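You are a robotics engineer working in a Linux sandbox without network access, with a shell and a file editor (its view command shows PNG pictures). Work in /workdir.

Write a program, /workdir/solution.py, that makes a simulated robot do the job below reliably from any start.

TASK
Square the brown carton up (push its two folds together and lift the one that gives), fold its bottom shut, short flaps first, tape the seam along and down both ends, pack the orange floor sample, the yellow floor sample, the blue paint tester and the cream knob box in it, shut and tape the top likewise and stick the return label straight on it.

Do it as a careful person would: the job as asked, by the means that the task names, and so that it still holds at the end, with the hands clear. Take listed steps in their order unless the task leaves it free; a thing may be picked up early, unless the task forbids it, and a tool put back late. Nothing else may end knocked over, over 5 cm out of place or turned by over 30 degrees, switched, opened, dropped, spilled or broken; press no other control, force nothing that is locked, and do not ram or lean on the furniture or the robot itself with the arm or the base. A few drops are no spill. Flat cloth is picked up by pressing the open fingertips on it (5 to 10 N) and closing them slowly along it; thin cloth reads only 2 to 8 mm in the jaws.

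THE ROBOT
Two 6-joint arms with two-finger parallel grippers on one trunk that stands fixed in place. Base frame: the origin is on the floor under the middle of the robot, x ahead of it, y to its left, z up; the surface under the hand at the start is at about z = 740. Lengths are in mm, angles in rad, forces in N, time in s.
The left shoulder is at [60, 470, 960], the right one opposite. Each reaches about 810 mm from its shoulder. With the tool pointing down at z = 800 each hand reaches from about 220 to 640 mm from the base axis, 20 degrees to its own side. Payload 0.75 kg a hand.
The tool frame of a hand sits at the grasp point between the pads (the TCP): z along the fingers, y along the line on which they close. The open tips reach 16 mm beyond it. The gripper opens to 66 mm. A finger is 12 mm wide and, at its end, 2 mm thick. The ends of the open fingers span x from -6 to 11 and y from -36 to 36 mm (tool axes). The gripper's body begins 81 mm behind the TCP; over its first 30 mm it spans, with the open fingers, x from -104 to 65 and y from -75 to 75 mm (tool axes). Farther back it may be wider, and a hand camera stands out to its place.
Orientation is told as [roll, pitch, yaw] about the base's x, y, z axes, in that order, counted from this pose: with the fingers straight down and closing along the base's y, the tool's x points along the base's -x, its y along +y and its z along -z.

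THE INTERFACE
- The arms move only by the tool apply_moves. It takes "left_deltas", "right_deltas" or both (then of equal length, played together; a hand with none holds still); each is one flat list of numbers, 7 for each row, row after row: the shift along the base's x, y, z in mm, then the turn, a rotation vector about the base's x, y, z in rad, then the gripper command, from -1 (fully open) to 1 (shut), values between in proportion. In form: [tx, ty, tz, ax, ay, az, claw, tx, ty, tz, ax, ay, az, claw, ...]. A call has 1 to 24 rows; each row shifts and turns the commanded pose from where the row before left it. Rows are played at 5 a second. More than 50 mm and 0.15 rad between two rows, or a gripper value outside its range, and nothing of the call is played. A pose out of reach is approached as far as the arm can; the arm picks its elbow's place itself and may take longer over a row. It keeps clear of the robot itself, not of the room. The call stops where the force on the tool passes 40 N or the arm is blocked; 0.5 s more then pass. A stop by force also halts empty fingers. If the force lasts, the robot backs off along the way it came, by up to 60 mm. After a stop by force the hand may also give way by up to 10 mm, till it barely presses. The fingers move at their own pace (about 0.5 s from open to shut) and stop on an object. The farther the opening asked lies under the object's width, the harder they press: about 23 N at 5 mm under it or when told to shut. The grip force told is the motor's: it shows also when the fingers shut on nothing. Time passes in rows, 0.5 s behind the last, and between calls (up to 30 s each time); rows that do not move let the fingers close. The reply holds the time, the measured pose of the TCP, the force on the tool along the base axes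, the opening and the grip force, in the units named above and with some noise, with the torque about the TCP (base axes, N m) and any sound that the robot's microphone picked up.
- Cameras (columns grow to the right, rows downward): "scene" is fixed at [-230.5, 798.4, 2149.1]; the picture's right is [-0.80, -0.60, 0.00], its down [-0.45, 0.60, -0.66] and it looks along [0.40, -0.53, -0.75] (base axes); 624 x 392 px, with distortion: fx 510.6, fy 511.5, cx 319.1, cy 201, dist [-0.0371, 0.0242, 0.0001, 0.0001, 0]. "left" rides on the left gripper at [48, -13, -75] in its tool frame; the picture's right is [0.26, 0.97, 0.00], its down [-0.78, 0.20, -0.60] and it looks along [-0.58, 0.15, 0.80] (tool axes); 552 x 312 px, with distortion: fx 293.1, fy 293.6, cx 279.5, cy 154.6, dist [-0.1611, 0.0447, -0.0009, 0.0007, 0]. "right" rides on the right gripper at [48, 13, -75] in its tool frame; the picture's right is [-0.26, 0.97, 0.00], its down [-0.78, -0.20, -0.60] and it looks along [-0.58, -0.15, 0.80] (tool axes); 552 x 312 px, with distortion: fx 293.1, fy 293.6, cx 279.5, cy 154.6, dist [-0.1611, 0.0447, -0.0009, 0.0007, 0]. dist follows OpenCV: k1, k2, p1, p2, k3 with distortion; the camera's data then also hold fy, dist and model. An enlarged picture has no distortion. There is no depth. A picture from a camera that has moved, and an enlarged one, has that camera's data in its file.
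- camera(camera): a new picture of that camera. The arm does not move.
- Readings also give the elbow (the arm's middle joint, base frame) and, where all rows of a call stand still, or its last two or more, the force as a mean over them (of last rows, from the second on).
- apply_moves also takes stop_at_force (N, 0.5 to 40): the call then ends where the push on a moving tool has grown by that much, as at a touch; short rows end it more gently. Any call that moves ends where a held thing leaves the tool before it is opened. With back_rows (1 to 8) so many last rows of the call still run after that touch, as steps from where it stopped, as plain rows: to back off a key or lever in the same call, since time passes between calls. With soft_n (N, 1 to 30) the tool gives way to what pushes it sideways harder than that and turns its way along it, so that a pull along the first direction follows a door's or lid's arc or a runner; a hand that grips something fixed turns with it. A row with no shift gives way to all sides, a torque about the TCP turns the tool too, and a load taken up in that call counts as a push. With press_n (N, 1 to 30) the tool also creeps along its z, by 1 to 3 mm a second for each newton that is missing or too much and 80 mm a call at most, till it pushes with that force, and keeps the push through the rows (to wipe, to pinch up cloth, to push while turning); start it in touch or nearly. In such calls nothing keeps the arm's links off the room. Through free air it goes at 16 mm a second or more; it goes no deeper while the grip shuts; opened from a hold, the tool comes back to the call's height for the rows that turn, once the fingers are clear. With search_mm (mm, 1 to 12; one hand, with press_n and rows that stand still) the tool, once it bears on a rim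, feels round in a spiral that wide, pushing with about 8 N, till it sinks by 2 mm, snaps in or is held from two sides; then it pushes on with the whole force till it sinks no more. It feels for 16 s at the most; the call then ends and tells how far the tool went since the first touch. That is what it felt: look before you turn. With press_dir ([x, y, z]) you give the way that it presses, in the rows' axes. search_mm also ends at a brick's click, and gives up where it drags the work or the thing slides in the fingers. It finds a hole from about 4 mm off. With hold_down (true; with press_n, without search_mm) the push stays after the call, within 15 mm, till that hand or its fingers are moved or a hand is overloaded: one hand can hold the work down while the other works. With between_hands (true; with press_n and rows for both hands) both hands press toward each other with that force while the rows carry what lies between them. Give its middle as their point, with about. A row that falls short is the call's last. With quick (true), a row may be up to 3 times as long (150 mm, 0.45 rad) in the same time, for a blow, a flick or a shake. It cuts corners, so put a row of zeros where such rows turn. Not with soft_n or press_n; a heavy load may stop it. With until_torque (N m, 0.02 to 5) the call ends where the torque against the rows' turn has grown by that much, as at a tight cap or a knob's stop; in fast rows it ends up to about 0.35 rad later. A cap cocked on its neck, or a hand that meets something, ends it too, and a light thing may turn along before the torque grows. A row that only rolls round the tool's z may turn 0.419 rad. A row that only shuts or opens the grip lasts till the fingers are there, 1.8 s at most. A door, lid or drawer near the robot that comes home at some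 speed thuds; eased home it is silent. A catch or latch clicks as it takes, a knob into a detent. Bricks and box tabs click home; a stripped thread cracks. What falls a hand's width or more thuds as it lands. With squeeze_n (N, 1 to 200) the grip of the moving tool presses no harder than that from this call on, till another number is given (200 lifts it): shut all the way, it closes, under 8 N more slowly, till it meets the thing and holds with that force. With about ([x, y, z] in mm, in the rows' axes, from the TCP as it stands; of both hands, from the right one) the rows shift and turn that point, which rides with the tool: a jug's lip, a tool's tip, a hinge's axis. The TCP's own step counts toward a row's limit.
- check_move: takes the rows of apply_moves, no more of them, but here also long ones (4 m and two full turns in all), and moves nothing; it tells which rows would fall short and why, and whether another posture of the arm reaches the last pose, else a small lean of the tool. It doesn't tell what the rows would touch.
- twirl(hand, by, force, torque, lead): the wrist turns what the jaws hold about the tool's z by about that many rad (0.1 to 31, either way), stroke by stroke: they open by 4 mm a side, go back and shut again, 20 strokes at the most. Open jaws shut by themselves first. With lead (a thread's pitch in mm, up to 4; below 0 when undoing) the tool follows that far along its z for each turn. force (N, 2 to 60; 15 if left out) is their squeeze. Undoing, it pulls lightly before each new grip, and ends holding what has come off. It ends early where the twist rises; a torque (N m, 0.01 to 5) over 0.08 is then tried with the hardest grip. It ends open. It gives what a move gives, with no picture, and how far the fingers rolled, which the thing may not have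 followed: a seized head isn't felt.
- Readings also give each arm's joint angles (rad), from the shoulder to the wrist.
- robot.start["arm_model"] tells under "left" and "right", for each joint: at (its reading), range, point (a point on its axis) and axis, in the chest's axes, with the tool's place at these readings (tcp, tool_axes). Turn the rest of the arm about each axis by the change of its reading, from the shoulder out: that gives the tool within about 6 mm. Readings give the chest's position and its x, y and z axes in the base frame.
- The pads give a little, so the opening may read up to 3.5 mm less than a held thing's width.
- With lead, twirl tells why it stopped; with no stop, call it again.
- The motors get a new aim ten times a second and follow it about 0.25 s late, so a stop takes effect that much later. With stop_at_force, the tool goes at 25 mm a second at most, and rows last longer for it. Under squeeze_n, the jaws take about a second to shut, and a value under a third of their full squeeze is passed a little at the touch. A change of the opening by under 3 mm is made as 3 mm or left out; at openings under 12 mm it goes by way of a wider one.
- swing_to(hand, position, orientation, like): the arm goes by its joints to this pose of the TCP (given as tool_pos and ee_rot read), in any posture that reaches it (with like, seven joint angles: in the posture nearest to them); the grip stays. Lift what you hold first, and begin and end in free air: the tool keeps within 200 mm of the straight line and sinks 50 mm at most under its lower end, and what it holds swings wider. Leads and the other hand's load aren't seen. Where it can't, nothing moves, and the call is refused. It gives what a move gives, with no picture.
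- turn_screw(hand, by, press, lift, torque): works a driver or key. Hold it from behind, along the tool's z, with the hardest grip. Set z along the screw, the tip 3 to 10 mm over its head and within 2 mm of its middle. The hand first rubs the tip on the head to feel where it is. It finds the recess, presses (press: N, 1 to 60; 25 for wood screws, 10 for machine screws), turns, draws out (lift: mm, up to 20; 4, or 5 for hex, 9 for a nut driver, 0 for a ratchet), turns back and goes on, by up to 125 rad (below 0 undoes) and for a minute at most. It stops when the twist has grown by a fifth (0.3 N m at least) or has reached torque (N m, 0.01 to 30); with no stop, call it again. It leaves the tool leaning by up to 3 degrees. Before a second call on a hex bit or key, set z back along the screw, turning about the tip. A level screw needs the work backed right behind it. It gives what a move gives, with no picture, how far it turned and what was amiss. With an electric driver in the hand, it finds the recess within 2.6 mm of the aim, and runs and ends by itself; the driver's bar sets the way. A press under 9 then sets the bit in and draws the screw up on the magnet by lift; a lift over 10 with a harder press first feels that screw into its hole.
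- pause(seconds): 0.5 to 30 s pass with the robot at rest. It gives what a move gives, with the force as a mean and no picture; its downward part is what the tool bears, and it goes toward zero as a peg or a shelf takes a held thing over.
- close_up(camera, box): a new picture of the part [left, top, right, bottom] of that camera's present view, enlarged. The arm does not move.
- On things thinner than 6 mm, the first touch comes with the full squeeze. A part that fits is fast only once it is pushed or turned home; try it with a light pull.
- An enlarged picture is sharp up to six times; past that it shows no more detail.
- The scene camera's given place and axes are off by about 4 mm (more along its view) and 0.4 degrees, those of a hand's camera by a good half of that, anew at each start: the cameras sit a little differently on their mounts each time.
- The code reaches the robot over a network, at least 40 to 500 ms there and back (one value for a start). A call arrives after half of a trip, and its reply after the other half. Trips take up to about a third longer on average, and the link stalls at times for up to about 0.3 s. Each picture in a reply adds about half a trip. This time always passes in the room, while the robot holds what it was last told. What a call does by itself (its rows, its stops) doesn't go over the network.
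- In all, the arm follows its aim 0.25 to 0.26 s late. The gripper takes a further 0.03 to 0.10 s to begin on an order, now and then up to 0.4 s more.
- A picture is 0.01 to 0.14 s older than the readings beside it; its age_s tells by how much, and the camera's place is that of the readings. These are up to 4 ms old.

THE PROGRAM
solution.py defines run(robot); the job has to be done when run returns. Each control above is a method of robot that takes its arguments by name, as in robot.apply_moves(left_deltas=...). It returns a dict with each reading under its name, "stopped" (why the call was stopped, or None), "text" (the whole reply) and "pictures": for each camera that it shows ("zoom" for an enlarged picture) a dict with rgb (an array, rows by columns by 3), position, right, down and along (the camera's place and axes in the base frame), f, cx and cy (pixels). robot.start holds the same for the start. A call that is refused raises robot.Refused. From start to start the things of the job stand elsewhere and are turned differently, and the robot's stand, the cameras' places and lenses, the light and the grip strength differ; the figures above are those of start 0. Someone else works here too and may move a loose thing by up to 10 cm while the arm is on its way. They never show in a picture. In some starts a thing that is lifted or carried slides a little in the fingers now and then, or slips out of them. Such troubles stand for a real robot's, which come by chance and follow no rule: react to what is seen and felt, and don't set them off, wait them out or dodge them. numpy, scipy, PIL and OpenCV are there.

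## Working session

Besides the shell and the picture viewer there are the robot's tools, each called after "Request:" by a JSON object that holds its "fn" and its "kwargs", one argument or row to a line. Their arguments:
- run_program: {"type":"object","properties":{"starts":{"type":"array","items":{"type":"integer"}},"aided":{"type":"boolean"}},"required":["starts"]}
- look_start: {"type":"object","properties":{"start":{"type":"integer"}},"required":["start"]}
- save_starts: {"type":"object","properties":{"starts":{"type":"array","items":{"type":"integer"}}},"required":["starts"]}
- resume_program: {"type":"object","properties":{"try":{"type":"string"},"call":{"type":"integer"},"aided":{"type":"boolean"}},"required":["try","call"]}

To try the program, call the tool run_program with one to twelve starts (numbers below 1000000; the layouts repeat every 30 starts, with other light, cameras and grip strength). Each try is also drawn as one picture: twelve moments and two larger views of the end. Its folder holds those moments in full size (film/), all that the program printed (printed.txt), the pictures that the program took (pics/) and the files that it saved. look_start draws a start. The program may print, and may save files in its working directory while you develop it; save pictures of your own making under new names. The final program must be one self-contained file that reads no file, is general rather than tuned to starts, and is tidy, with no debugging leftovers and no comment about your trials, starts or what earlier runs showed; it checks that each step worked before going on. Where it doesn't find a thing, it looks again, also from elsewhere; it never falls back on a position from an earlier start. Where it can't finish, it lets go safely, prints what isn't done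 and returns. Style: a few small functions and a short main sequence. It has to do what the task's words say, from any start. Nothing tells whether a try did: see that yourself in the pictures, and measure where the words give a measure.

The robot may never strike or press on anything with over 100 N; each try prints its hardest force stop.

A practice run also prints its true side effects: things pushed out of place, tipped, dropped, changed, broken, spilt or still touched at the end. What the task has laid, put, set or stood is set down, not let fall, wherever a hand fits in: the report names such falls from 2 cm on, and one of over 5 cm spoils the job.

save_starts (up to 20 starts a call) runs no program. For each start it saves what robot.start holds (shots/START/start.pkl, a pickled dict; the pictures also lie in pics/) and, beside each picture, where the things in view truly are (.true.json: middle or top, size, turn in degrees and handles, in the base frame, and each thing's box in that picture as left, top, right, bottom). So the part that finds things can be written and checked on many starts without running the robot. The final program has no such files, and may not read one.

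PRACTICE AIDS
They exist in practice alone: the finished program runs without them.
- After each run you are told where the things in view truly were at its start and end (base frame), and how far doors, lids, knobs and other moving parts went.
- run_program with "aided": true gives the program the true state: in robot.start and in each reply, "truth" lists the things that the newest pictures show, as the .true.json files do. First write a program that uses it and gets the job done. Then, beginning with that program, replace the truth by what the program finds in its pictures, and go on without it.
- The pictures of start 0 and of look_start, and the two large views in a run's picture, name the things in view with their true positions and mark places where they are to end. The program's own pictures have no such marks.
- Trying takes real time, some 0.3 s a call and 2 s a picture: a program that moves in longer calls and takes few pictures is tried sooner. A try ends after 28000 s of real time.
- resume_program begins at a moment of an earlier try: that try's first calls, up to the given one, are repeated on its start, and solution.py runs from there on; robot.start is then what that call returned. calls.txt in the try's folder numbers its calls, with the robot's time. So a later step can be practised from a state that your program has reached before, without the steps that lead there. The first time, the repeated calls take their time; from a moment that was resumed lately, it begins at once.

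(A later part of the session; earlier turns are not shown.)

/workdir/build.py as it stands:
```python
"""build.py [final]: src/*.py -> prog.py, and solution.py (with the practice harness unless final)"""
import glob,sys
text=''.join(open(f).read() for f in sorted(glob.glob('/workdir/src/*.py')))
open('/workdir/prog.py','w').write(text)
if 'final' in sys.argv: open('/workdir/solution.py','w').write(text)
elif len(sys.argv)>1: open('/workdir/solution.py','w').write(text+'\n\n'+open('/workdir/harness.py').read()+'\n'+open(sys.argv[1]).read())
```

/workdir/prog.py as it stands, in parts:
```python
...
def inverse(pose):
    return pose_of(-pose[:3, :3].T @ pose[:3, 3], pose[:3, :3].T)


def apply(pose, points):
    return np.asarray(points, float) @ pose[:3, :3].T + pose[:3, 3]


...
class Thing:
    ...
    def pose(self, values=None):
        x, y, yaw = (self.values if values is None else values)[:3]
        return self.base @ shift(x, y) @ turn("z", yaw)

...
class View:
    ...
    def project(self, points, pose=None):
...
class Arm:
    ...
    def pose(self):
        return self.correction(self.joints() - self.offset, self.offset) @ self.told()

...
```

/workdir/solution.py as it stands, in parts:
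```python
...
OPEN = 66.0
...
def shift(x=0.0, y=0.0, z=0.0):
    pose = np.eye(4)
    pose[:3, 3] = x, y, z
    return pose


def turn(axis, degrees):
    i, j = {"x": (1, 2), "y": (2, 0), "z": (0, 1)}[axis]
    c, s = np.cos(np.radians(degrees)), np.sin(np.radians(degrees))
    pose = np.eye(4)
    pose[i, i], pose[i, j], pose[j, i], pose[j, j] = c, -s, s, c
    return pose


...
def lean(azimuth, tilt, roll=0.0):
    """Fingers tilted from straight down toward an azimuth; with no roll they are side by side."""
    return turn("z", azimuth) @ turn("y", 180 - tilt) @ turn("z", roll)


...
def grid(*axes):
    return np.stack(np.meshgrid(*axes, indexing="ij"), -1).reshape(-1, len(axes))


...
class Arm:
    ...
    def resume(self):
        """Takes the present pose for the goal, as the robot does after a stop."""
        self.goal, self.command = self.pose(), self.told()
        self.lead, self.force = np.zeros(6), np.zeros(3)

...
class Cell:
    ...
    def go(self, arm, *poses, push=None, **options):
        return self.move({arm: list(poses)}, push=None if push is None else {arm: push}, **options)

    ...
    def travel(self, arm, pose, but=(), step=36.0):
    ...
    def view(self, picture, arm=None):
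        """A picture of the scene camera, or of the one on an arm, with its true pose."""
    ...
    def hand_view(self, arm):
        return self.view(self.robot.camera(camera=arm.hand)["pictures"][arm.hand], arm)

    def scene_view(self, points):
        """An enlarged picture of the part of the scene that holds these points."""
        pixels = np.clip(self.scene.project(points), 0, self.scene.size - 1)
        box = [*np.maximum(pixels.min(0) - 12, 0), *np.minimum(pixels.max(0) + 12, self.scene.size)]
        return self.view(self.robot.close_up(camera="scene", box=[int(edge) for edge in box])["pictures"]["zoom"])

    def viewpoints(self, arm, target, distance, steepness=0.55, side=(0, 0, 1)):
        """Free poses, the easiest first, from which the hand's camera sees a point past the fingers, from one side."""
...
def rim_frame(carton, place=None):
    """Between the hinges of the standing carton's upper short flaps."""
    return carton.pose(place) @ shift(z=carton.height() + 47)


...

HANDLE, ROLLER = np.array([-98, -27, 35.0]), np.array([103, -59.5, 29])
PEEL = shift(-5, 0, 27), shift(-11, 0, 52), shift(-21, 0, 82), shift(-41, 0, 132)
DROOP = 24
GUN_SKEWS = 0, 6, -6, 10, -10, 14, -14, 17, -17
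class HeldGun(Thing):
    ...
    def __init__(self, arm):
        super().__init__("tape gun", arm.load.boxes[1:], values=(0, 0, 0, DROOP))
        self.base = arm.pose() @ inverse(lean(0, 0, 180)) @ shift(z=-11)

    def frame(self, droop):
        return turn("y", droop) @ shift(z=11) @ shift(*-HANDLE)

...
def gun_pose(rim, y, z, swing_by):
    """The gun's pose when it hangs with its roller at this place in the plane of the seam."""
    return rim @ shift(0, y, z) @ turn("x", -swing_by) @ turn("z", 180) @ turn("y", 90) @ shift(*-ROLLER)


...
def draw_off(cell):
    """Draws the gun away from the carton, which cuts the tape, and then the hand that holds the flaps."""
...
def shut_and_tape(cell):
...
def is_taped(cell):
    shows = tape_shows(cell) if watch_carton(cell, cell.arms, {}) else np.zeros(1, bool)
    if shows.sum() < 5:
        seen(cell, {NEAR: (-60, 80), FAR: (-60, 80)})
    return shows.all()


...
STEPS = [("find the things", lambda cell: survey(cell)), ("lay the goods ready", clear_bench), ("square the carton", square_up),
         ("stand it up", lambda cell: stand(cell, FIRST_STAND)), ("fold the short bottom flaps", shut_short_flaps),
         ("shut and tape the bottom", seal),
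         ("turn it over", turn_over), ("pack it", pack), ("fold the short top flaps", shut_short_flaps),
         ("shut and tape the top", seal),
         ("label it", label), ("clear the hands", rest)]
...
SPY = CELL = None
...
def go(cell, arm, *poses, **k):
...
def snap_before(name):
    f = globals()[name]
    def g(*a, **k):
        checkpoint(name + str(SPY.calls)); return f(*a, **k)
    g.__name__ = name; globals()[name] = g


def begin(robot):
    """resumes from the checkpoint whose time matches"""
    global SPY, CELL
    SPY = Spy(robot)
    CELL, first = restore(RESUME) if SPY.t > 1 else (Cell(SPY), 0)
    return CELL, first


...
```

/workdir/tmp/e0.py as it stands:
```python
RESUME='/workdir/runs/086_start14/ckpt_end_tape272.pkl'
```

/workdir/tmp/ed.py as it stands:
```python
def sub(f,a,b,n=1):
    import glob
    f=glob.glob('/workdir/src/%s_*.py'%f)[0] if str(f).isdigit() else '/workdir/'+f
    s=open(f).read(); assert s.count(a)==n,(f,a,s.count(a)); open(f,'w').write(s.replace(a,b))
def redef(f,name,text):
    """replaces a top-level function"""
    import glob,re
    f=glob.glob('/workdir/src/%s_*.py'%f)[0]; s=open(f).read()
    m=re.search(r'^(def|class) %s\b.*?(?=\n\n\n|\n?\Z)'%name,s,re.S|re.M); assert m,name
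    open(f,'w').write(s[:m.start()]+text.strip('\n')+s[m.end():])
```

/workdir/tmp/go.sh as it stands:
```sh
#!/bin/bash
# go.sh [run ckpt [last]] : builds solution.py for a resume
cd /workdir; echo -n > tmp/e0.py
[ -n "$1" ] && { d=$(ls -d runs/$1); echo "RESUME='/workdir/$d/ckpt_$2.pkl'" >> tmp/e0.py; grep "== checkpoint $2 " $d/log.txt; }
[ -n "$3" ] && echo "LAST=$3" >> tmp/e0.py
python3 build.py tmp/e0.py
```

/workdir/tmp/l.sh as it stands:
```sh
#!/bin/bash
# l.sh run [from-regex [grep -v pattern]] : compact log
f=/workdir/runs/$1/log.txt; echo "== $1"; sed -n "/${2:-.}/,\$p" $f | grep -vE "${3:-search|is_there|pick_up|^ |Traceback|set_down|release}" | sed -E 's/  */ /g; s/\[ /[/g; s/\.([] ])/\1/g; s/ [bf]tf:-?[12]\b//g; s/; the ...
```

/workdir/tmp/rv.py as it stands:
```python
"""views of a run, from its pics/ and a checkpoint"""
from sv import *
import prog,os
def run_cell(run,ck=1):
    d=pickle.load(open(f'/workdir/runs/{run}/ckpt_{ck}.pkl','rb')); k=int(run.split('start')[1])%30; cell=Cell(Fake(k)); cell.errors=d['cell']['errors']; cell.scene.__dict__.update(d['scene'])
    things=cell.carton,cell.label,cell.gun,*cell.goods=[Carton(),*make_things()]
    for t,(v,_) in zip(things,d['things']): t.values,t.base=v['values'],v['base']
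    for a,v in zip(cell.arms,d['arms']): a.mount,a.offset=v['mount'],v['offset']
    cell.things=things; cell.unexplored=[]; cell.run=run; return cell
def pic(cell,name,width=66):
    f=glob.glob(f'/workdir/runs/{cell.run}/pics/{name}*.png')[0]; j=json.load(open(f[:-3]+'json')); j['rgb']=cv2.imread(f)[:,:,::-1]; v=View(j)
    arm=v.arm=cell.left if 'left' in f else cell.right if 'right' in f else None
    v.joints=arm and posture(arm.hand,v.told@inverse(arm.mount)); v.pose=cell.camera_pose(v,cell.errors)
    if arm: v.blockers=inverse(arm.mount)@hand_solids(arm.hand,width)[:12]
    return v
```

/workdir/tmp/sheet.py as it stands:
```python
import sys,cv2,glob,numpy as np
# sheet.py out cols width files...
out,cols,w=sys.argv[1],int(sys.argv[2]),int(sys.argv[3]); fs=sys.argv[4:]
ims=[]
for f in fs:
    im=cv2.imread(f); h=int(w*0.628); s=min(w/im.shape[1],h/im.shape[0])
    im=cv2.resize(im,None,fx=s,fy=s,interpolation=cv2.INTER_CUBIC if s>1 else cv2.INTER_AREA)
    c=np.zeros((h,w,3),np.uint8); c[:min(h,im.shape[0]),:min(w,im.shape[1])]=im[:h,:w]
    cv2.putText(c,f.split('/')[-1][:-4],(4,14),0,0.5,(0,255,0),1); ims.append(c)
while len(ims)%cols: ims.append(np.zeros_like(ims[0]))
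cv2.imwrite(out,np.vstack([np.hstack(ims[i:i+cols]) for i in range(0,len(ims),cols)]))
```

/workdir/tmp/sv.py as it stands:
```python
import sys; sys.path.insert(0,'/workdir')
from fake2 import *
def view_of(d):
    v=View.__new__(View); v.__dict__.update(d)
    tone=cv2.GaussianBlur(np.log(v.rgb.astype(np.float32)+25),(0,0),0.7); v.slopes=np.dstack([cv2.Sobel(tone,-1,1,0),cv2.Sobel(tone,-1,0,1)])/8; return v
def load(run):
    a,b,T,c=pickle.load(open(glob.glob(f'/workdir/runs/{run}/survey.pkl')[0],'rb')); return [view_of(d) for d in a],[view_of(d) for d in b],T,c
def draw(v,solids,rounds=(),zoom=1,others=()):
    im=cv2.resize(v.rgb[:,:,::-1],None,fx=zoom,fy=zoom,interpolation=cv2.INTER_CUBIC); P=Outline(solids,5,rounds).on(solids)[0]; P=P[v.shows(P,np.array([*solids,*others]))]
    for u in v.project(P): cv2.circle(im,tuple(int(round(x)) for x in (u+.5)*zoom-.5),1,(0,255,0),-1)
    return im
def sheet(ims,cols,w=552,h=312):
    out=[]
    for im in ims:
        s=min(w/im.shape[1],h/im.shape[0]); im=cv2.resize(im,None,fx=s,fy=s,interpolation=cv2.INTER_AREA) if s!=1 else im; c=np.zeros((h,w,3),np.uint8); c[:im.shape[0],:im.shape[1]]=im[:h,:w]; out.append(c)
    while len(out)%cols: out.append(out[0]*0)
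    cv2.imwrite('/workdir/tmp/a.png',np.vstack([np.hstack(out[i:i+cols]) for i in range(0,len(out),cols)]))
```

Request:
{"fn": "resume_program", "kwargs": {
  "try": "086_start14",
  "call": 273,
  "aided": true
}}

```text
start 14: the program ran to its end; ended at 779 s after 37 calls; force stops 0; side effects: tape gun is still touched; picture: runs/087_start14/film.png
truly, at the start (base frame, mm): brown carton middle [478.0, 70.0, 742.0], turned -90.0 degrees; orange floor sample middle [380.0, 326.0, 750.0], turned -67.0 degrees; brown carton inside top [433.0, 70.0, 823.0], turned -90.0 degrees; yellow floor sample middle [466.0, 275.0, 750.0], turned -92.0 degrees; blue paint tester middle [548.0, 285.0, 760.0], turned -141.0 degrees; cream knob box middle [728.0, 265.0, 759.0], turned -72.0 degrees; return label middle [698.0, -200.0, 815.0], turned -90.0 degrees; brown carton left bottom flap middle [391.0, 100.0, 748.0], turned to 0.0 degrees (shut 90.0, open 0.0); brown carton left wall middle [478.0, 100.0, 748.0], turned to 2.0 degrees (shut 90.0, open 0.0); brown carton front bottom flap middle [387.0, 70.0, 742.0], turned to 0.0 degrees (shut 90.0, open 0.0); brown carton back bottom flap middle [387.0, -90.0, 751.0], turned to 0.0 degrees (shut 90.0, open 0.0); brown carton right bottom flap middle [391.0, -120.0, 745.0], turned to -0.0 degrees (shut 90.0, open 0.0); brown carton left top flap middle [565.0, 100.0, 748.0], turned to 0.0 degrees (shut 90.0, open 0.0); brown carton front top flap middle [569.0, 70.0, 742.0], turned to 0.0 degrees (shut 90.0, open 0.0); brown carton back wall middle [478.0, -90.0, 751.0], turned to 178.0 degrees (shut 90.0, open 0.0); brown carton right wall middle [478.0, -120.0, 745.0], turned to 2.0 degrees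 (shut 90.0, open 0.0)
truly, at the end (base frame, mm): brown carton middle [332.0, -132.0, 871.0], turned -46.0 degrees; orange floor sample middle [363.0, 371.0, 750.0], turned 1.0 degrees; brown carton inside top [391.0, -75.0, 916.0], turned -46.0 degrees; yellow floor sample middle [466.0, 275.0, 750.0], turned -92.0 degrees; blue paint tester middle [465.0, 373.0, 760.0], turned -143.0 degrees; cream knob box middle [604.0, 281.0, 759.0], turned -59.0 degrees; return label middle [698.0, -200.0, 815.0], turned -90.0 degrees; red tape gun middle [570.0, -276.0, 1187.0], turned 108.0 degrees; brown carton left bottom flap middle [341.0, -22.0, 912.0], turned to 98.4 degrees (shut 90.0, open 0.0); brown carton left wall middle [312.0, 6.0, 871.0], turned to 91.0 degrees (shut 90.0, open 0.0); brown carton back bottom flap middle [418.0, -45.0, 922.0], turned to 90.6 degrees (shut 90.0, open 0.0); brown carton front bottom flap middle [361.0, -104.0, 922.0], turned to 90.4 degrees (shut 90.0, open 0.0); brown carton left top flap middle [312.0, 6.0, 784.0], turned to 0.0 degrees (shut 90.0, open 0.0); brown carton back wall middle [447.0, -16.0, 871.0], turned to 89.0 degrees (shut 90.0, open 0.0); brown carton right bottom flap middle [439.0, -126.0, 914.0], turned to 95.4 degrees (shut 90.0, open 0.0); brown carton back top flap middle [447.0, -17.0, 780.0], turned to 1.3 degrees (shut 90.0, open 0.0)
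truly, parts that move: brown carton left bottom flap turns from 90 (shut) to 0 (open) degrees: 0 at the start, 0 to 98.7 on the way, 98.4 at the end; brown carton left wall turns from 90 (shut) to 0 (open) degrees: 2 at the start, 2 to 91.5 on the way, 91 at the end; brown carton front bottom flap turns from 90 (shut) to 0 (open) degrees: 0 at the start, 0 to 90.6 on the way, 90.4 at the end; brown carton back bottom flap turns from 90 (shut) to 0 (open) degrees: 0 at the start, -36.7 to 90.7 on the way, 90.6 at the end; brown carton right bottom flap turns from 90 (shut) to 0 (open) degrees: -0 at the start, -0 to 95.9 on the way, 95.4 at the end; brown carton left top flap turns from 90 (shut) to 0 (open) degrees: 0 at the start, 0 to 0 on the way, 0 at the end; brown carton front top flap turns from 90 (shut) to 0 (open) degrees: 0 at the start, -0.8 to 1.2 on the way, -0.8 at the end; brown carton back wall turns from 90 (shut) to 0 (open) degrees: 178 at the start, 88.5 to 178 on the way, 89 at the end
```

```bash
cd /workdir; W=150 tmp/l.sh 087_start14 . xxx | tail -36
```

```text
== 087_start14
275/717 roll [124 19] read [-5 117 18] [-2 100 18] [-6 -7 2] w21.9 rip
277/724 roll [137 6] read [-2 141 5] [1 130 3] [-7 -10 -4] w21.7
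279/726 roll [137 -1] read [-2 141 -1] [2 130 -2] [0 1 -1] w21.7
281/728 roll [131 -1] read [-2 139 -14] [4 130 -17] [9 14 -6] w21.8
283/730 roll [127 -1] read [-3 138 -14] [3 130 -18] [9 15 -4] w21.8
285/732 roll [123 -1] read [-2 137 -14] [2 129 -19] [7 15 -4] w21.9
287/734 roll [119 -1] read [-3 135 -15] [2 129 -24] [8 14 -4] w22.1
289/736 roll [115 -1] read [-3 132 -14] [1 129 -26] [7 15 -4] w22.3
291/738 roll [111 -1] read [-3 129 -16] [1 128 -31] [7 15 -5] w22.6
293/740 roll [107 -1] read [-4 126 -14] [-3 129 -33] [7 14 -4] w23.0
295/742 roll [106 -10] read [-3 124 -21] [-4 130 -42] [5 10 -4] w23.1
297/744 roll [104 -20] read [-3 122 -31] [-5 129 -54] [3 7 -4] w23.3
299/746 roll [103 -30] read [-4 121 -37] [-7 128 -59] [2 7 -2] w23.3
301/749 roll [101 -40] read [-4 120 -46] [-7 129 -70] [-0 4 -2] w23.4
302/749 end_tape l err[5 1 6] w0 r err[-17 8 -3] w23 | [321 -128 873] -46.0/89 bbf:91 fbf:90 lbf:99 lw:91 rbf:96
303/756 ~ heard: snap ['draw_off:1540', 'play:649']
304/760 roll [185 50] read [-1 184 40] [8 7 -1] w22.2
```

View /workdir/runs/087_start14/end.jpg

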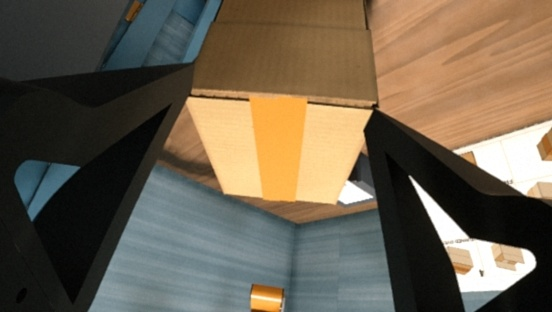

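```bash
cd /workdir; grep -n "tape gun" -B3 -A8 src/2_solids.py; ls runs/087_start14/pics | head -40 | tr '\n' ' '; grep -n "" runs/087_start14/calls.txt | sed -n '272,290p' | cut -c1-90
```

```text
142-
143-
144-def make_things():
145:    """The label on its feeder, the tape gun (hub, roll, roller, handle) and the goods, as they are packed."""
146-    return [Thing("label", [upright(0, 0, 114, 76, 74.4, 75), upright(30, 0, 110, 117, 0, 72.5)], (), "white", 60),
147:            Thing("tape gun", [upright(0, 0, 74.5, 74.5, 50, 55), upright(0, 0, 107, 107, 5, 54),
148-                               upright(103, -59.5, 23, 23, 3, 55), upright(-124, -27, 130, 18, 10, 46)], {0: [1], 1: [1], 2: [1]}, "red", weight=3),
149-            Thing("orange sample", [upright(0, 0, 100, 50, 0, 20)], (), "orange"),
150-            Thing("yellow sample", [upright(0, 0, 120, 48, 0, 20)], (), "yellow"),
151-            Thing("knob box", [upright(0, 0, 70, 45, 0, 38)], (), "white"),
152-            Thing("paint tester", [upright(0, 0, 54, 54, 0, 41)], {0: [0.83, 1]}, "blue", 0)]
325_right.json 325_right.png 327_right.json 327_right.png 329_right.json 329_right.png 331_right.json 331_right.png 333_right.json 333_right.png 335_right.json 335_right.png 337_right.json 337_right.png 339_right.json 339_right.png 341_right.json 341_right.png 343_right.json 343_right.png 345_right.json 345_right.png 347_right.json 347_right.png 350_right.json 350_right.png 352_right.json 352_right.png 353_zoom.json 353_zoom.png 361_left.json 361_left.png 272:272 712.4 s apply_moves
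273:273 713.9 s pause
274:274 717.2 s apply_moves
275:275 717.8 s camera
276:276 723.7 s apply_moves
277:277 724.2 s camera
278:278 725.8 s apply_moves
279:279 726.3 s camera
280:280 727.9 s apply_moves
281:281 728.3 s camera
282:282 729.8 s apply_moves
283:283 730.3 s camera
284:284 731.8 s apply_moves
285:285 732.3 s camera
286:286 733.8 s apply_moves
287:287 734.3 s camera
288:288 735.8 s apply_moves
289:289 736.3 s camera
290:290 737.8 s apply_moves
```

```bash
cd /workdir; ls runs/086_start14/pics | grep -E "right.png" | tr '\n' ' '; python3 tmp/sheet.py tmp/a.png 2 620 runs/087_start14/pics/329_right.png runs/087_start14/pics/341_right.png runs/087_start14/pics/353_zoom.png runs/087_start14/film/10*.png
```

```text
274_right.png 276_right.png 279_right.png 293_right.png 298_right.png 303_right.png 325_right.png 327_right.png 329_right.png 331_right.png 333_right.png 335_right.png 337_right.png 339_right.png 361_right.png 369_right.png 376_right.png 
```

View /workdir/tmp/a.png

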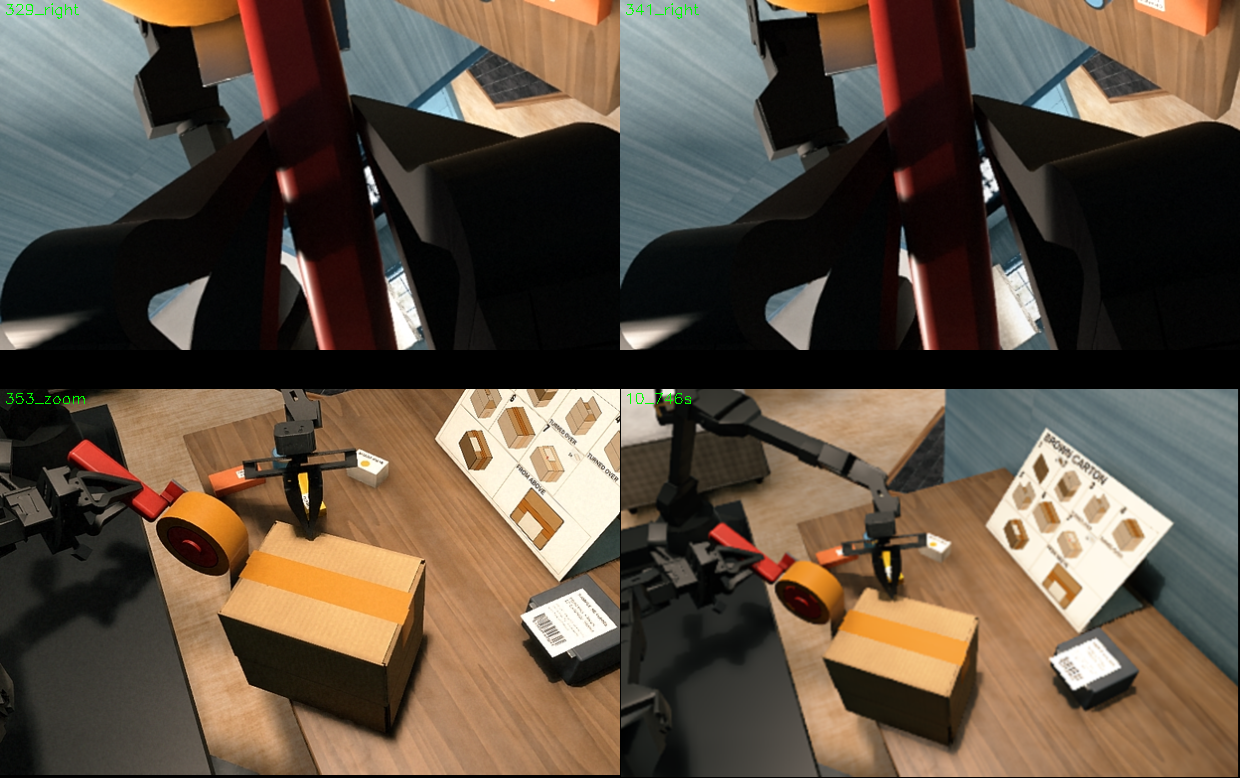

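```bash
cd /workdir/tmp; cat > t31.py <<'E'
from rv import *
import pickle
cell=run_cell('084_start14',5); out=[]
for n in '276_right','279_right':
    cell.run='086_start14'; v=pic(cell,n); G=cell.gun.pose()
    xs,ys=np.meshgrid(np.arange(-30,150,0.33),np.arange(70,-90,-0.33))
    for z in 54,:
        P=apply(G,np.stack([xs,ys,xs*0+z],-1).reshape(-1,3)); px=v.project(P).reshape(*xs.shape,2).astype('float32')
        im=cv2.remap(v.rgb[:,:,::-1].copy(),px[...,0],px[...,1],cv2.INTER_CUBIC); im=(255*(im/255.)**0.6).astype('uint8')
        for x in range(-20,150,20):
            for y in range(-80,70,20): cv2.circle(im,(int((x+30)/0.33),int((70-y)/0.33)),2,(0,255,0) if x and y else (255,255,0),-1)
        out.append(im)
cv2.imwrite('a.png',np.hstack(out))
E
python3 t31.py
```

```text
(no output)
```

View /workdir/tmp/a.png

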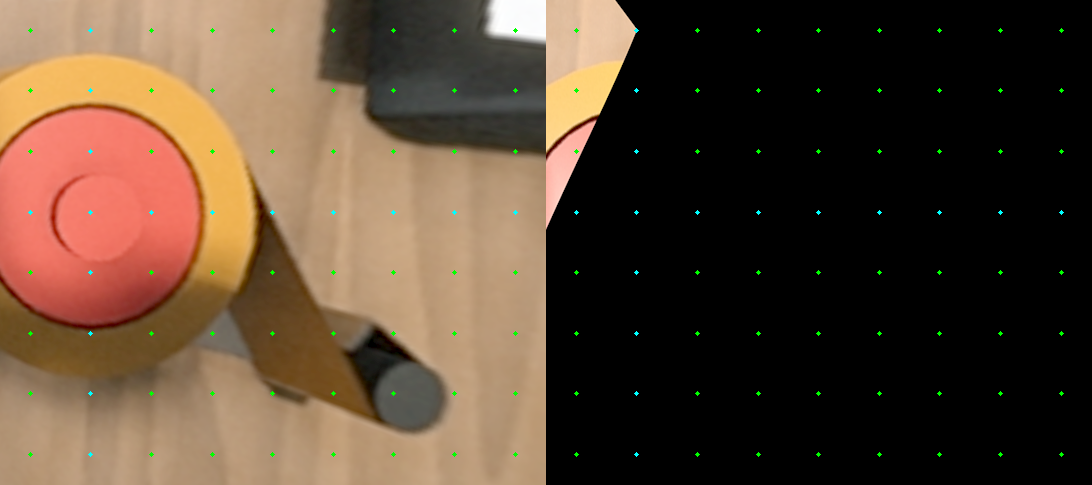

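```bash
cd /workdir/tmp; cat > t31.py <<'E'
from rv import *
import pickle
out=[]
for run in '084_start14','084_start17','084_start26','084_start1':
  cell=run_cell(run,1); G=cell.gun.pose(); best=[]
  for f in sorted(glob.glob(f'/workdir/runs/{run}/pics/*_right.png'))[:14]:
    n=os.path.basename(f)[:-4]; v=pic(cell,n); p=apply(G,[[103,-59,0]]); px=v.project(p)[0]
    d=v.pose[:3,3]-p[0]
    if (px>40).all() and (px<v.size-40).all() and apply(inverse(v.pose),p)[0,2]>0: best.append((np.linalg.norm(d),n,v))
  for d,n,v in sorted(best,key=lambda b:b[0])[:2]:
    xs,ys=np.meshgrid(np.arange(30,150,0.4),np.arange(10,-110,-0.4))
    P=apply(G,np.stack([xs,ys,xs*0+3],-1).reshape(-1,3)); px=v.project(P).reshape(*xs.shape,2).astype('float32')
    im=cv2.remap(v.rgb[:,:,::-1].copy(),px[...,0],px[...,1],cv2.INTER_CUBIC); im=(255*(im/255.)**0.6).astype('uint8')
    cv2.circle(im,(int(73/.4),int(69.5/.4)),30,(0,255,0),1); cv2.putText(im,'%s %.0f'%(n,d),(5,15),0,.5,(0,255,0)); out.append(im)
out+= [out[0]*0]*(8-len(out))
cv2.imwrite('a.png',np.vstack([np.hstack(out[:4]),np.hstack(out[4:8])]))
E
python3 t31.py
```

```text
(no output)
```

View /workdir/tmp/a.png

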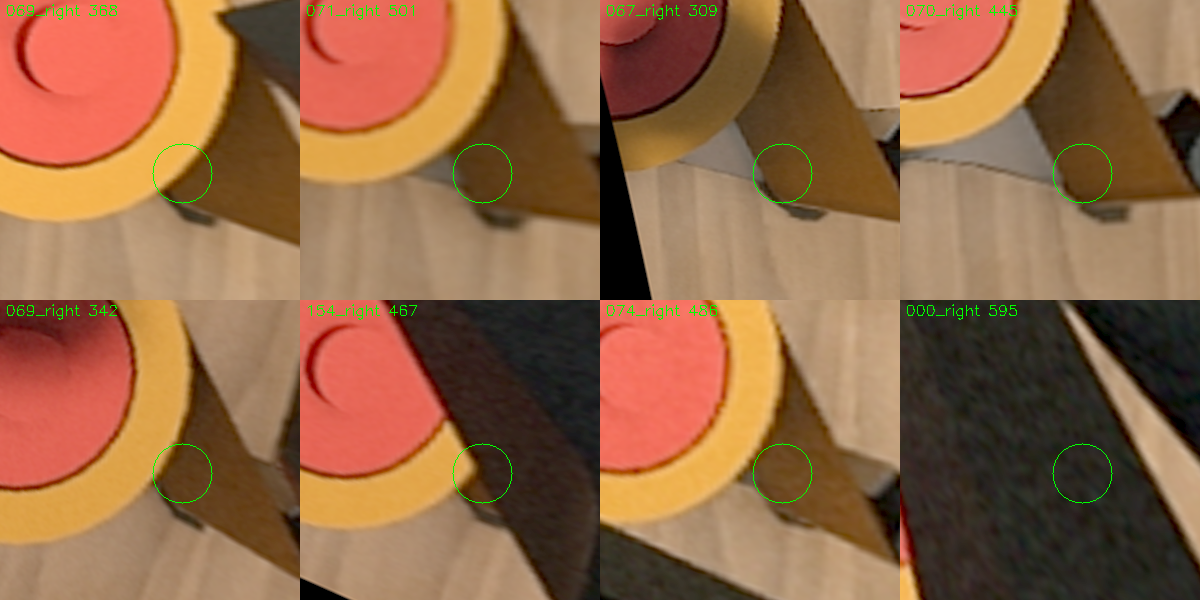

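```bash
cd /workdir; cat > tmp/x3.py <<'E'
def run(robot):
    cell, _ = begin(robot); R = cell.right
    R.resume(); cell.left.resume()
    draw_off(cell)
    rim = rim_frame(cell.carton)
    cell.go(R, gun_pose(rim, 0, 130, 0) @ R.grasp)
    G = R.pose() @ inverse(R.grasp); p = apply(G, [95, -50, 29])
    for k, side in enumerate((-G[:3, 2], G[:3, 2], G[:3, 1])):
        try:
            pose = next(cell.viewpoints(cell.left, p, 200, 0.85, side)); cell.travel(cell.left, pose)
        except (StopIteration, Trouble): continue
        v = cell.hand_view(cell.left); c = v.project(p[None])[0]
        z = SPY.close_up(camera='left', box=[int(c[0] - 110), int(max(c[1] - 80, 0)), int(c[0] + 110), int(min(c[1] + 80, 311))])['pictures']['zoom']
        cv2.imwrite('nose%d.jpg' % k, z['rgb'][:, :, ::-1]); pickle.dump((G, cell.view(z, cell.left).pose, {q: z[q] for q in z}), open('nose%d.pkl' % k, 'wb'))
E
tmp/go.sh 086_start14 end_tape272; cat tmp/x3.py >> solution.py
```

```text
273/714 == checkpoint end_tape272 after 
```

Request:
{"fn": "resume_program", "kwargs": {
  "try": "086_start14",
  "call": 273,
  "aided": true
}}

```text
start 14: the program ran to its end; ended at 743 s after 10 calls; force stops 0; side effects: tape gun is still touched; picture: runs/088_start14/film.png
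truly, at the start (base frame, mm): brown carton middle [478.0, 70.0, 742.0], turned -90.0 degrees; orange floor sample middle [380.0, 326.0, 750.0], turned -67.0 degrees; brown carton inside top [433.0, 70.0, 823.0], turned -90.0 degrees; yellow floor sample middle [466.0, 275.0, 750.0], turned -92.0 degrees; blue paint tester middle [548.0, 285.0, 760.0], turned -141.0 degrees; cream knob box middle [728.0, 265.0, 759.0], turned -72.0 degrees; return label middle [698.0, -200.0, 815.0], turned -90.0 degrees; brown carton left bottom flap middle [391.0, 100.0, 748.0], turned to 0.0 degrees (shut 90.0, open 0.0); brown carton left wall middle [478.0, 100.0, 748.0], turned to 2.0 degrees (shut 90.0, open 0.0); brown carton front bottom flap middle [387.0, 70.0, 742.0], turned to 0.0 degrees (shut 90.0, open 0.0); brown carton back bottom flap middle [387.0, -90.0, 751.0], turned to 0.0 degrees (shut 90.0, open 0.0); brown carton right bottom flap middle [391.0, -120.0, 745.0], turned to -0.0 degrees (shut 90.0, open 0.0); brown carton left top flap middle [565.0, 100.0, 748.0], turned to 0.0 degrees (shut 90.0, open 0.0); brown carton front top flap middle [569.0, 70.0, 742.0], turned to 0.0 degrees (shut 90.0, open 0.0); brown carton back wall middle [478.0, -90.0, 751.0], turned to 178.0 degrees (shut 90.0, open 0.0); brown carton right wall middle [478.0, -120.0, 745.0], turned to 2.0 degrees (shut 90.0, open 0.0)
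truly, at the end (base frame, mm): brown carton middle [334.0, -125.0, 871.0], turned -40.0 degrees; orange floor sample middle [363.0, 371.0, 750.0], turned 1.0 degrees; brown carton inside top [386.0, -62.0, 916.0], turned -40.0 degrees; yellow floor sample middle [466.0, 275.0, 750.0], turned -92.0 degrees; blue paint tester middle [465.0, 373.0, 760.0], turned -143.0 degrees; return label middle [698.0, -200.0, 815.0], turned -90.0 degrees; red tape gun middle [415.0, -107.0, 1186.0], turned -15.0 degrees; brown carton back bottom flap middle [410.0, -28.0, 922.0], turned to 90.6 degrees (shut 90.0, open 0.0); brown carton back wall middle [437.0, 3.0, 871.0], turned to 89.0 degrees (shut 90.0, open 0.0); brown carton left bottom flap middle [331.0, -14.0, 912.0], turned to 98.2 degrees (shut 90.0, open 0.0); brown carton right bottom flap middle [439.0, -107.0, 915.0], turned to 95.2 degrees (shut 90.0, open 0.0); brown carton front bottom flap middle [360.0, -93.0, 922.0], turned to 90.5 degrees (shut 90.0, open 0.0); brown carton right wall middle [471.0, -132.0, 871.0], turned to 91.0 degrees (shut 90.0, open 0.0); brown carton right top flap middle [471.0, -133.0, 784.0], turned to 0.2 degrees (shut 90.0, open 0.0); brown carton front top flap middle [335.0, -124.0, 780.0], turned to 1.3 degrees (shut 90.0, open 0.0); label feeder middle [724.0, -200.0, 777.0], turned -90.0 degrees
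truly, parts that move: brown carton left bottom flap turns from 90 (shut) to 0 (open) degrees: 0 at the start, 0 to 98.6 on the way, 98.2 at the end; brown carton left wall turns from 90 (shut) to 0 (open) degrees: 2 at the start, 2 to 91 on the way, 91 at the end; brown carton front bottom flap turns from 90 (shut) to 0 (open) degrees: 0 at the start, 0 to 90.5 on the way, 90.5 at the end; brown carton back bottom flap turns from 90 (shut) to 0 (open) degrees: 0 at the start, 0 to 90.7 on the way, 90.6 at the end; brown carton right bottom flap turns from 90 (shut) to 0 (open) degrees: -0 at the start, -0 to 95.8 on the way, 95.2 at the end; brown carton left top flap turns from 90 (shut) to 0 (open) degrees: 0 at the start, 0 to 0 on the way, 0 at the end; brown carton front top flap turns from 90 (shut) to 0 (open) degrees: 0 at the start, 0 to 1.3 on the way, 1.3 at the end; brown carton back wall turns from 90 (shut) to 0 (open) degrees: 178 at the start, 89 to 178 on the way, 89 at the end
```

```bash
cd /workdir; python3 tmp/sheet.py tmp/a.png 2 600 runs/088_start14/nose*.jpg
```

```text
(no output)
```

View /workdir/tmp/a.png

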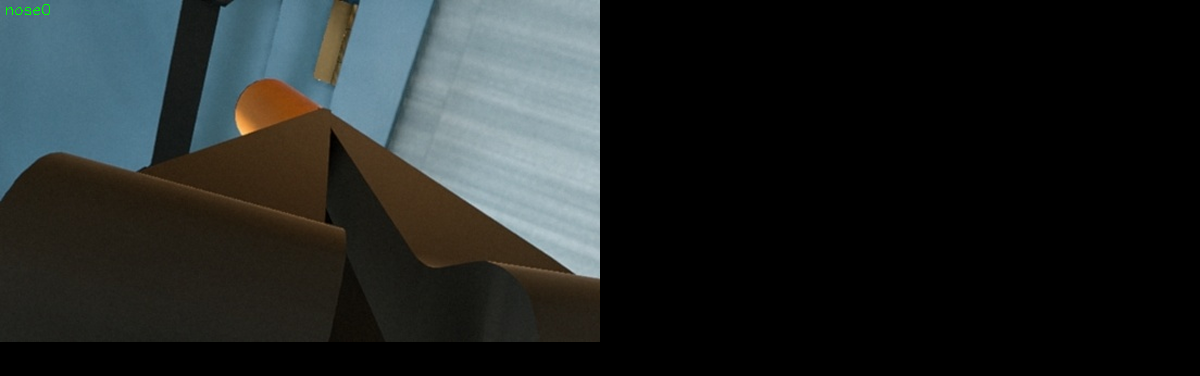

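```bash
cd /workdir; cat > tmp/x3.py <<'E'
def run(robot):
    cell, _ = begin(robot); R = cell.right
    R.resume(); cell.left.resume(); cell.left.opening = OPEN
    draw_off(cell)
    rim = rim_frame(cell.carton)
    for k, by in enumerate((0, 60)):
        cell.go(R, gun_pose(rim, -40, 150, by) @ R.grasp)
        G = R.pose() @ inverse(R.grasp); p = apply(G, [95, -50, 29])
        v = cell.scene_view(p + grid((-50, 50), (-50, 50), (-30, 30))); cv2.imwrite('nose_s%d.jpg' % k, v.rgb[:, :, ::-1])
    for k, side in enumerate((-G[:3, 2], G[:3, 1], G[:3, 0])):
        try:
            pose = next(cell.viewpoints(cell.left, p, 200, 0.75, side)); cell.travel(cell.left, pose)
        except (StopIteration, Trouble): continue
        v = cell.hand_view(cell.left); c = v.project(p[None])[0]
        z = SPY.close_up(camera='left', box=[int(c[0] - 110), int(max(c[1] - 80, 0)), int(c[0] + 110), int(min(c[1] + 80, 311))])['pictures']['zoom']
        cv2.imwrite('nose%d.jpg' % k, z['rgb'][:, :, ::-1]); pickle.dump((G, cell.view(z, cell.left).pose, {q: z[q] for q in z}), open('nose%d.pkl' % k, 'wb'))
E
tmp/go.sh 086_start14 end_tape272; cat tmp/x3.py >> solution.py
```

```text
273/714 == checkpoint end_tape272 after 
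```

Request:
{"fn": "resume_program", "kwargs": {
  "try": "086_start14",
  "call": 273
}}

```text
start 14: the program ran to its end; ended at 749 s after 13 calls; force stops 0; side effects: tape gun is still touched; picture: runs/089_start14/film.png
truly, at the start (base frame, mm): brown carton middle [478.0, 70.0, 742.0], turned -90.0 degrees; orange floor sample middle [380.0, 326.0, 750.0], turned -67.0 degrees; brown carton inside top [433.0, 70.0, 823.0], turned -90.0 degrees; yellow floor sample middle [466.0, 275.0, 750.0], turned -92.0 degrees; blue paint tester middle [548.0, 285.0, 760.0], turned -141.0 degrees; cream knob box middle [728.0, 265.0, 759.0], turned -72.0 degrees; return label middle [698.0, -200.0, 815.0], turned -90.0 degrees; brown carton left bottom flap middle [391.0, 100.0, 748.0], turned to 0.0 degrees (shut 90.0, open 0.0); brown carton left wall middle [478.0, 100.0, 748.0], turned to 2.0 degrees (shut 90.0, open 0.0); brown carton front bottom flap middle [387.0, 70.0, 742.0], turned to 0.0 degrees (shut 90.0, open 0.0); brown carton back bottom flap middle [387.0, -90.0, 751.0], turned to 0.0 degrees (shut 90.0, open 0.0); brown carton right bottom flap middle [391.0, -120.0, 745.0], turned to -0.0 degrees (shut 90.0, open 0.0); brown carton left top flap middle [565.0, 100.0, 748.0], turned to 0.0 degrees (shut 90.0, open 0.0); brown carton front top flap middle [569.0, 70.0, 742.0], turned to 0.0 degrees (shut 90.0, open 0.0); brown carton back wall middle [478.0, -90.0, 751.0], turned to 178.0 degrees (shut 90.0, open 0.0); brown carton right wall middle [478.0, -120.0, 745.0], turned to 2.0 degrees (shut 90.0, open 0.0)
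truly, at the end (base frame, mm): brown carton middle [302.0, -123.0, 871.0], turned -47.0 degrees; orange floor sample middle [363.0, 371.0, 750.0], turned 1.0 degrees; brown carton inside top [362.0, -68.0, 916.0], turned -47.0 degrees; yellow floor sample middle [466.0, 275.0, 750.0], turned -92.0 degrees; cream knob box middle [604.0, 281.0, 759.0], turned -59.0 degrees; return label middle [698.0, -200.0, 815.0], turned -90.0 degrees; red tape gun middle [349.0, -38.0, 1183.0], turned -45.0 degrees; brown carton back bottom flap middle [391.0, -38.0, 922.0], turned to 90.6 degrees (shut 90.0, open 0.0); brown carton back wall middle [421.0, -10.0, 871.0], turned to 89.0 degrees (shut 90.0, open 0.0); brown carton left bottom flap middle [314.0, -13.0, 912.0], turned to 98.3 degrees (shut 90.0, open 0.0); brown carton right bottom flap middle [409.0, -120.0, 915.0], turned to 95.2 degrees (shut 90.0, open 0.0); brown carton front bottom flap middle [332.0, -96.0, 922.0], turned to 90.5 degrees (shut 90.0, open 0.0); brown carton right wall middle [437.0, -149.0, 871.0], turned to 91.0 degrees (shut 90.0, open 0.0); brown carton right top flap middle [437.0, -149.0, 784.0], turned to 0.2 degrees (shut 90.0, open 0.0); brown carton front top flap middle [303.0, -122.0, 780.0], turned to 1.2 degrees (shut 90.0, open 0.0)
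truly, parts that move: brown carton left bottom flap turns from 90 (shut) to 0 (open) degrees: 0 at the start, 0 to 98.6 on the way, 98.3 at the end; brown carton left wall turns from 90 (shut) to 0 (open) degrees: 2 at the start, 2 to 91 on the way, 91 at the end; brown carton front bottom flap turns from 90 (shut) to 0 (open) degrees: 0 at the start, 0 to 90.5 on the way, 90.5 at the end; brown carton back bottom flap turns from 90 (shut) to 0 (open) degrees: 0 at the start, 0 to 90.7 on the way, 90.6 at the end; brown carton right bottom flap turns from 90 (shut) to 0 (open) degrees: -0 at the start, -0 to 95.8 on the way, 95.2 at the end; brown carton left top flap turns from 90 (shut) to 0 (open) degrees: 0 at the start, 0 to 0 on the way, 0 at the end; brown carton front top flap turns from 90 (shut) to 0 (open) degrees: 0 at the start, 0 to 1.4 on the way, 1.2 at the end; brown carton back wall turns from 90 (shut) to 0 (open) degrees: 178 at the start, 89 to 178 on the way, 89 at the end
```

```bash
cd /workdir; python3 tmp/sheet.py tmp/a.png 2 600 runs/089_start14/nose*.jpg
```

```text
(no output)
```

View /workdir/tmp/a.png

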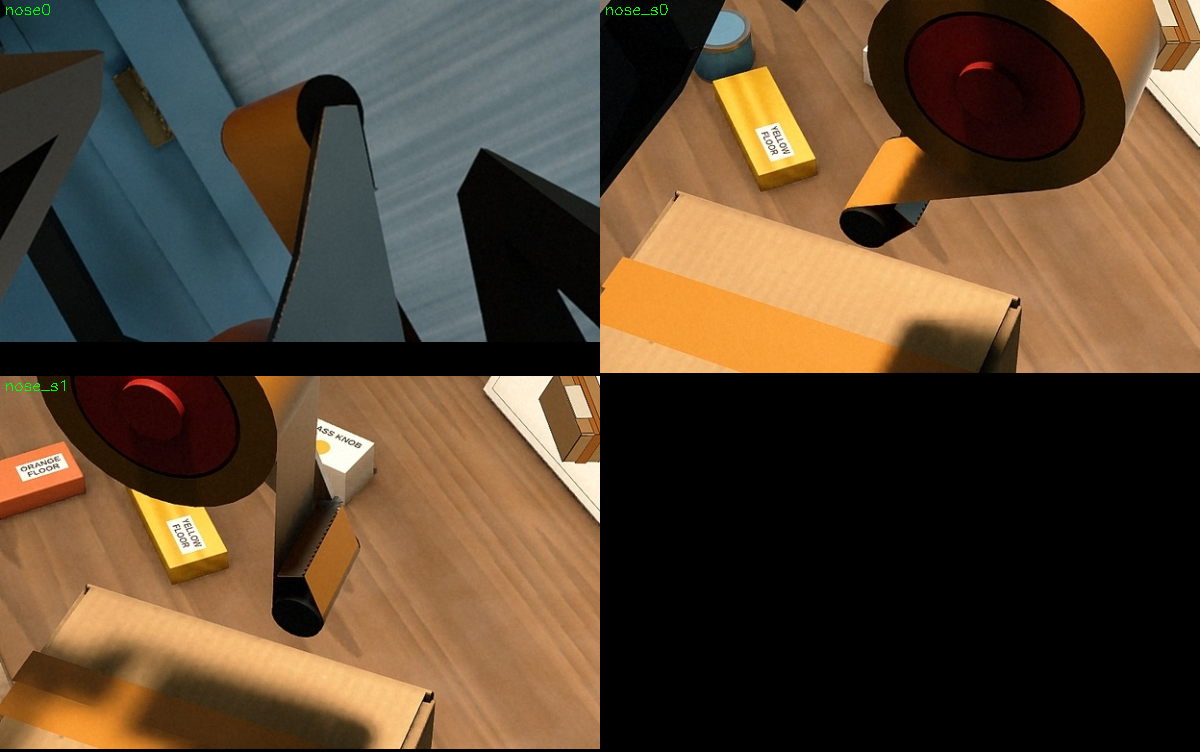

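```bash
cd /workdir/tmp; cat > e.py <<'E'
from ed import *
sub(8,"np.array([-98, -27, 35.0])","np.array([-98, -27, 24.0])")
sub(8,"inverse(lean(0, 0, 180)) @ shift(z=-11)","inverse(lean(0, 0, 180))")
sub(8,'turn("y", droop) @ shift(z=11) @ shift(*-HANDLE)','turn("y", droop) @ shift(*-HANDLE)')
sub(8,"DROOP = 24","DROOP = 28")
E
python3 e.py; cd ..; tmp/go.sh 084_start14 5 6; cat > tmp/x1.py <<'E'
snap_before('take_gun'); snap_before('end_tape')
_s=start_tape
def start_tape(cell):
    global ROLLS
    ROLLS=2; _s(cell)
def seal(cell):
    shut_and_tape(cell); is_taped(cell)
STEPS[5]=('seal',seal)
E
cat tmp/x1.py >> solution.py
```

```text
202/547 == checkpoint 5 after fold the short bottom flaps
```

Request:
{"fn": "resume_program", "kwargs": {
  "try": "084_start14",
  "call": 202,
  "aided": true
}}

```text
start 14: the program ran to its end; ended at 805 s after 122 calls; force stops 0; side effects: none; picture: runs/090_start14/film.png
truly, at the start (base frame, mm): brown carton middle [478.0, 70.0, 742.0], turned -90.0 degrees; orange floor sample middle [380.0, 326.0, 750.0], turned -67.0 degrees; brown carton inside top [433.0, 70.0, 823.0], turned -90.0 degrees; yellow floor sample middle [466.0, 275.0, 750.0], turned -92.0 degrees; blue paint tester middle [548.0, 285.0, 760.0], turned -141.0 degrees; cream knob box middle [728.0, 265.0, 759.0], turned -72.0 degrees; return label middle [698.0, -200.0, 815.0], turned -90.0 degrees; brown carton left bottom flap middle [391.0, 100.0, 748.0], turned to 0.0 degrees (shut 90.0, open 0.0); brown carton left wall middle [478.0, 100.0, 748.0], turned to 2.0 degrees (shut 90.0, open 0.0); brown carton front bottom flap middle [387.0, 70.0, 742.0], turned to 0.0 degrees (shut 90.0, open 0.0); brown carton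 back bottom flap middle [387.0, -90.0, 751.0], turned to 0.0 degrees (shut 90.0, open 0.0); brown carton right bottom flap middle [391.0, -120.0, 745.0], turned to -0.0 degrees (shut 90.0, open 0.0); brown carton left top flap middle [565.0, 100.0, 748.0], turned to 0.0 degrees (shut 90.0, open 0.0); brown carton front top flap middle [569.0, 70.0, 742.0], turned to 0.0 degrees (shut 90.0, open 0.0); brown carton back wall middle [478.0, -90.0, 751.0], turned to 178.0 degrees (shut 90.0, open 0.0); brown carton right wall middle [478.0, -120.0, 745.0], turned to 2.0 degrees (shut 90.0, open 0.0)
truly, at the end (base frame, mm): brown carton middle [316.0, -108.0, 871.0], turned -51.0 degrees; orange floor sample middle [363.0, 371.0, 750.0], turned 1.0 degrees; brown carton inside top [379.0, -56.0, 916.0], turned -51.0 degrees; yellow floor sample middle [466.0, 275.0, 750.0], turned -92.0 degrees; blue paint tester middle [465.0, 373.0, 760.0], turned -143.0 degrees; cream knob box middle [604.0, 281.0, 759.0], turned -59.0 degrees; return label middle [698.0, -200.0, 815.0], turned -90.0 degrees; brown carton front bottom flap middle [341.0, -87.0, 946.0], turned to 53.5 degrees (shut 90.0, open 0.0); brown carton right bottom flap middle [427.0, -113.0, 914.0], turned to 95.5 degrees (shut 90.0, open 0.0); brown carton right wall middle [452.0, -145.0, 871.0], turned to 87.6 degrees (shut 90.0, open 0.0); red tape gun middle [511.0, -322.0, 769.0], turned 4.0 degrees; brown carton back bottom flap middle [421.0, -30.0, 946.0], turned to 53.5 degrees (shut 90.0, open 0.0); brown carton front top flap middle [316.0, -108.0, 780.0], turned to -0.2 degrees (shut 90.0, open 0.0); brown carton right top flap middle [452.0, -145.0, 784.0], turned to 0.2 degrees (shut 90.0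, open 0.0); brown carton left wall middle [310.0, 28.0, 871.0], turned to 87.6 degrees (shut 90.0, open 0.0); brown carton left bottom flap middle [335.0, -4.0, 914.0], turned to 96.0 degrees (shut 90.0, open 0.0)
truly, parts that move: brown carton left bottom flap turns from 90 (shut) to 0 (open) degrees: 0 at the start, 0 to 96.7 on the way, 96 at the end; brown carton left wall turns from 90 (shut) to 0 (open) degrees: 2 at the start, 2 to 90.8 on the way, 87.6 at the end; brown carton front bottom flap turns from 90 (shut) to 0 (open) degrees: 0 at the start, 0 to 90.6 on the way, 53.5 at the end; brown carton back bottom flap turns from 90 (shut) to 0 (open) degrees: 0 at the start, -36.7 to 90.7 on the way, 53.5 at the end; brown carton right bottom flap turns from 90 (shut) to 0 (open) degrees: -0 at the start, -0 to 95.8 on the way, 95.5 at the end; brown carton left top flap turns from 90 (shut) to 0 (open) degrees: 0 at the start, 0 to 0 on the way, -0 at the end; brown carton front top flap turns from 90 (shut) to 0 (open) degrees: 0 at the start, -0.7 to 1.2 on the way, -0.2 at the end; brown carton back wall turns from 90 (shut) to 0 (open) degrees: 178 at the start, 89.2 to 178 on the way, 92.4 at the end
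STOP in seal the tape does not take
```

```bash
cd /workdir; W=150 tmp/l.sh 090_start14 'fold_long' 'search|is_there|^ |Traceback|set_down|release|let_go' | tail -46
```

```text
== 090_start14
224/597 fold_long_flaps l err[-2 2 -0] w65 r err[-4 3 -6] w28 | [327 -132 871] -47.0/90 bbf:91 fbf:90 lbf:96 lw:91 rbf:96
228/607 watch_carton fit 0.84 [386 -77 41 92 90 95 90 96] | [327 -132 871] -47.0/90 bbf:91 fbf:91 lbf:97 lw:90 rbf:96
229/610 == checkpoint take_gun228 after 
241/636 pick_up tape gun l err[-1 2 -1] w65 r err[4 1 -0] w22
246/641 measure_gun droop 54 grip 25.6 21.7 true 55
251/654 measure_gun droop 48 grip 26.0 21.7 true 54
256/664 measure_gun droop 35 grip 25.5 21.7 true 37
261/675 roll [-125 -32] read [-0 -123 -41] [1 -124 -66] [7 -11 -7] w23.1
263/678 roll [-125 -10] read [-3 -119 -21] [0 -125 -53] [0 -5 -9] w23.6
265/681 roll [-160 -10] read [0 -161 -19] [2 -167 -45] [1 -2 -8] w23.4
269/685 measure_gun droop 36 grip 25.8 21.7 true 40
274/695 measure_gun droop 35 grip 25.8 21.7 true 38
279/706 roll [-125 -32] read [1 -122 -38] [1 -124 -71] [6 -11 -6] w23.6
281/709 roll [-125 -10] read [-3 -118 -20] [-1 -125 -58] [1 -7 -9] w24.4
283/712 roll [-160 -10] read [0 -160 -17] [2 -165 -49] [2 -1 -8] w24.0
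287/716 measure_gun droop 37 grip 26.2 21.7 true 40
292/726 measure_gun droop 33 grip 25.8 21.7 true 36
297/737 roll [-125 -32] read [-0 -117 -41] [-0 -124 -83] [6 -11 -8] w24.6
299/740 roll [-125 -10] read [-3 -112 -21] [-3 -125 -70] [2 -6 -8] w25.1
301/743 roll [-160 -10] read [-0 -161 -19] [-1 -169 -59] [1 0 -7] w24.0
304/752 roll [-185 50] read [-1 -182 41] [17 -179 21] [3 -1 -6] w21.7
308/763 STOP in seal Trouble('the tape does not take') 
319/791 put_gun_back l err[-1 -1 3] w66 r err[-1 -2 6] w52 | [316 -108 871] -51.0/90 bbf:54 fbf:54 lbf:96 lw:88 rbf:96
```

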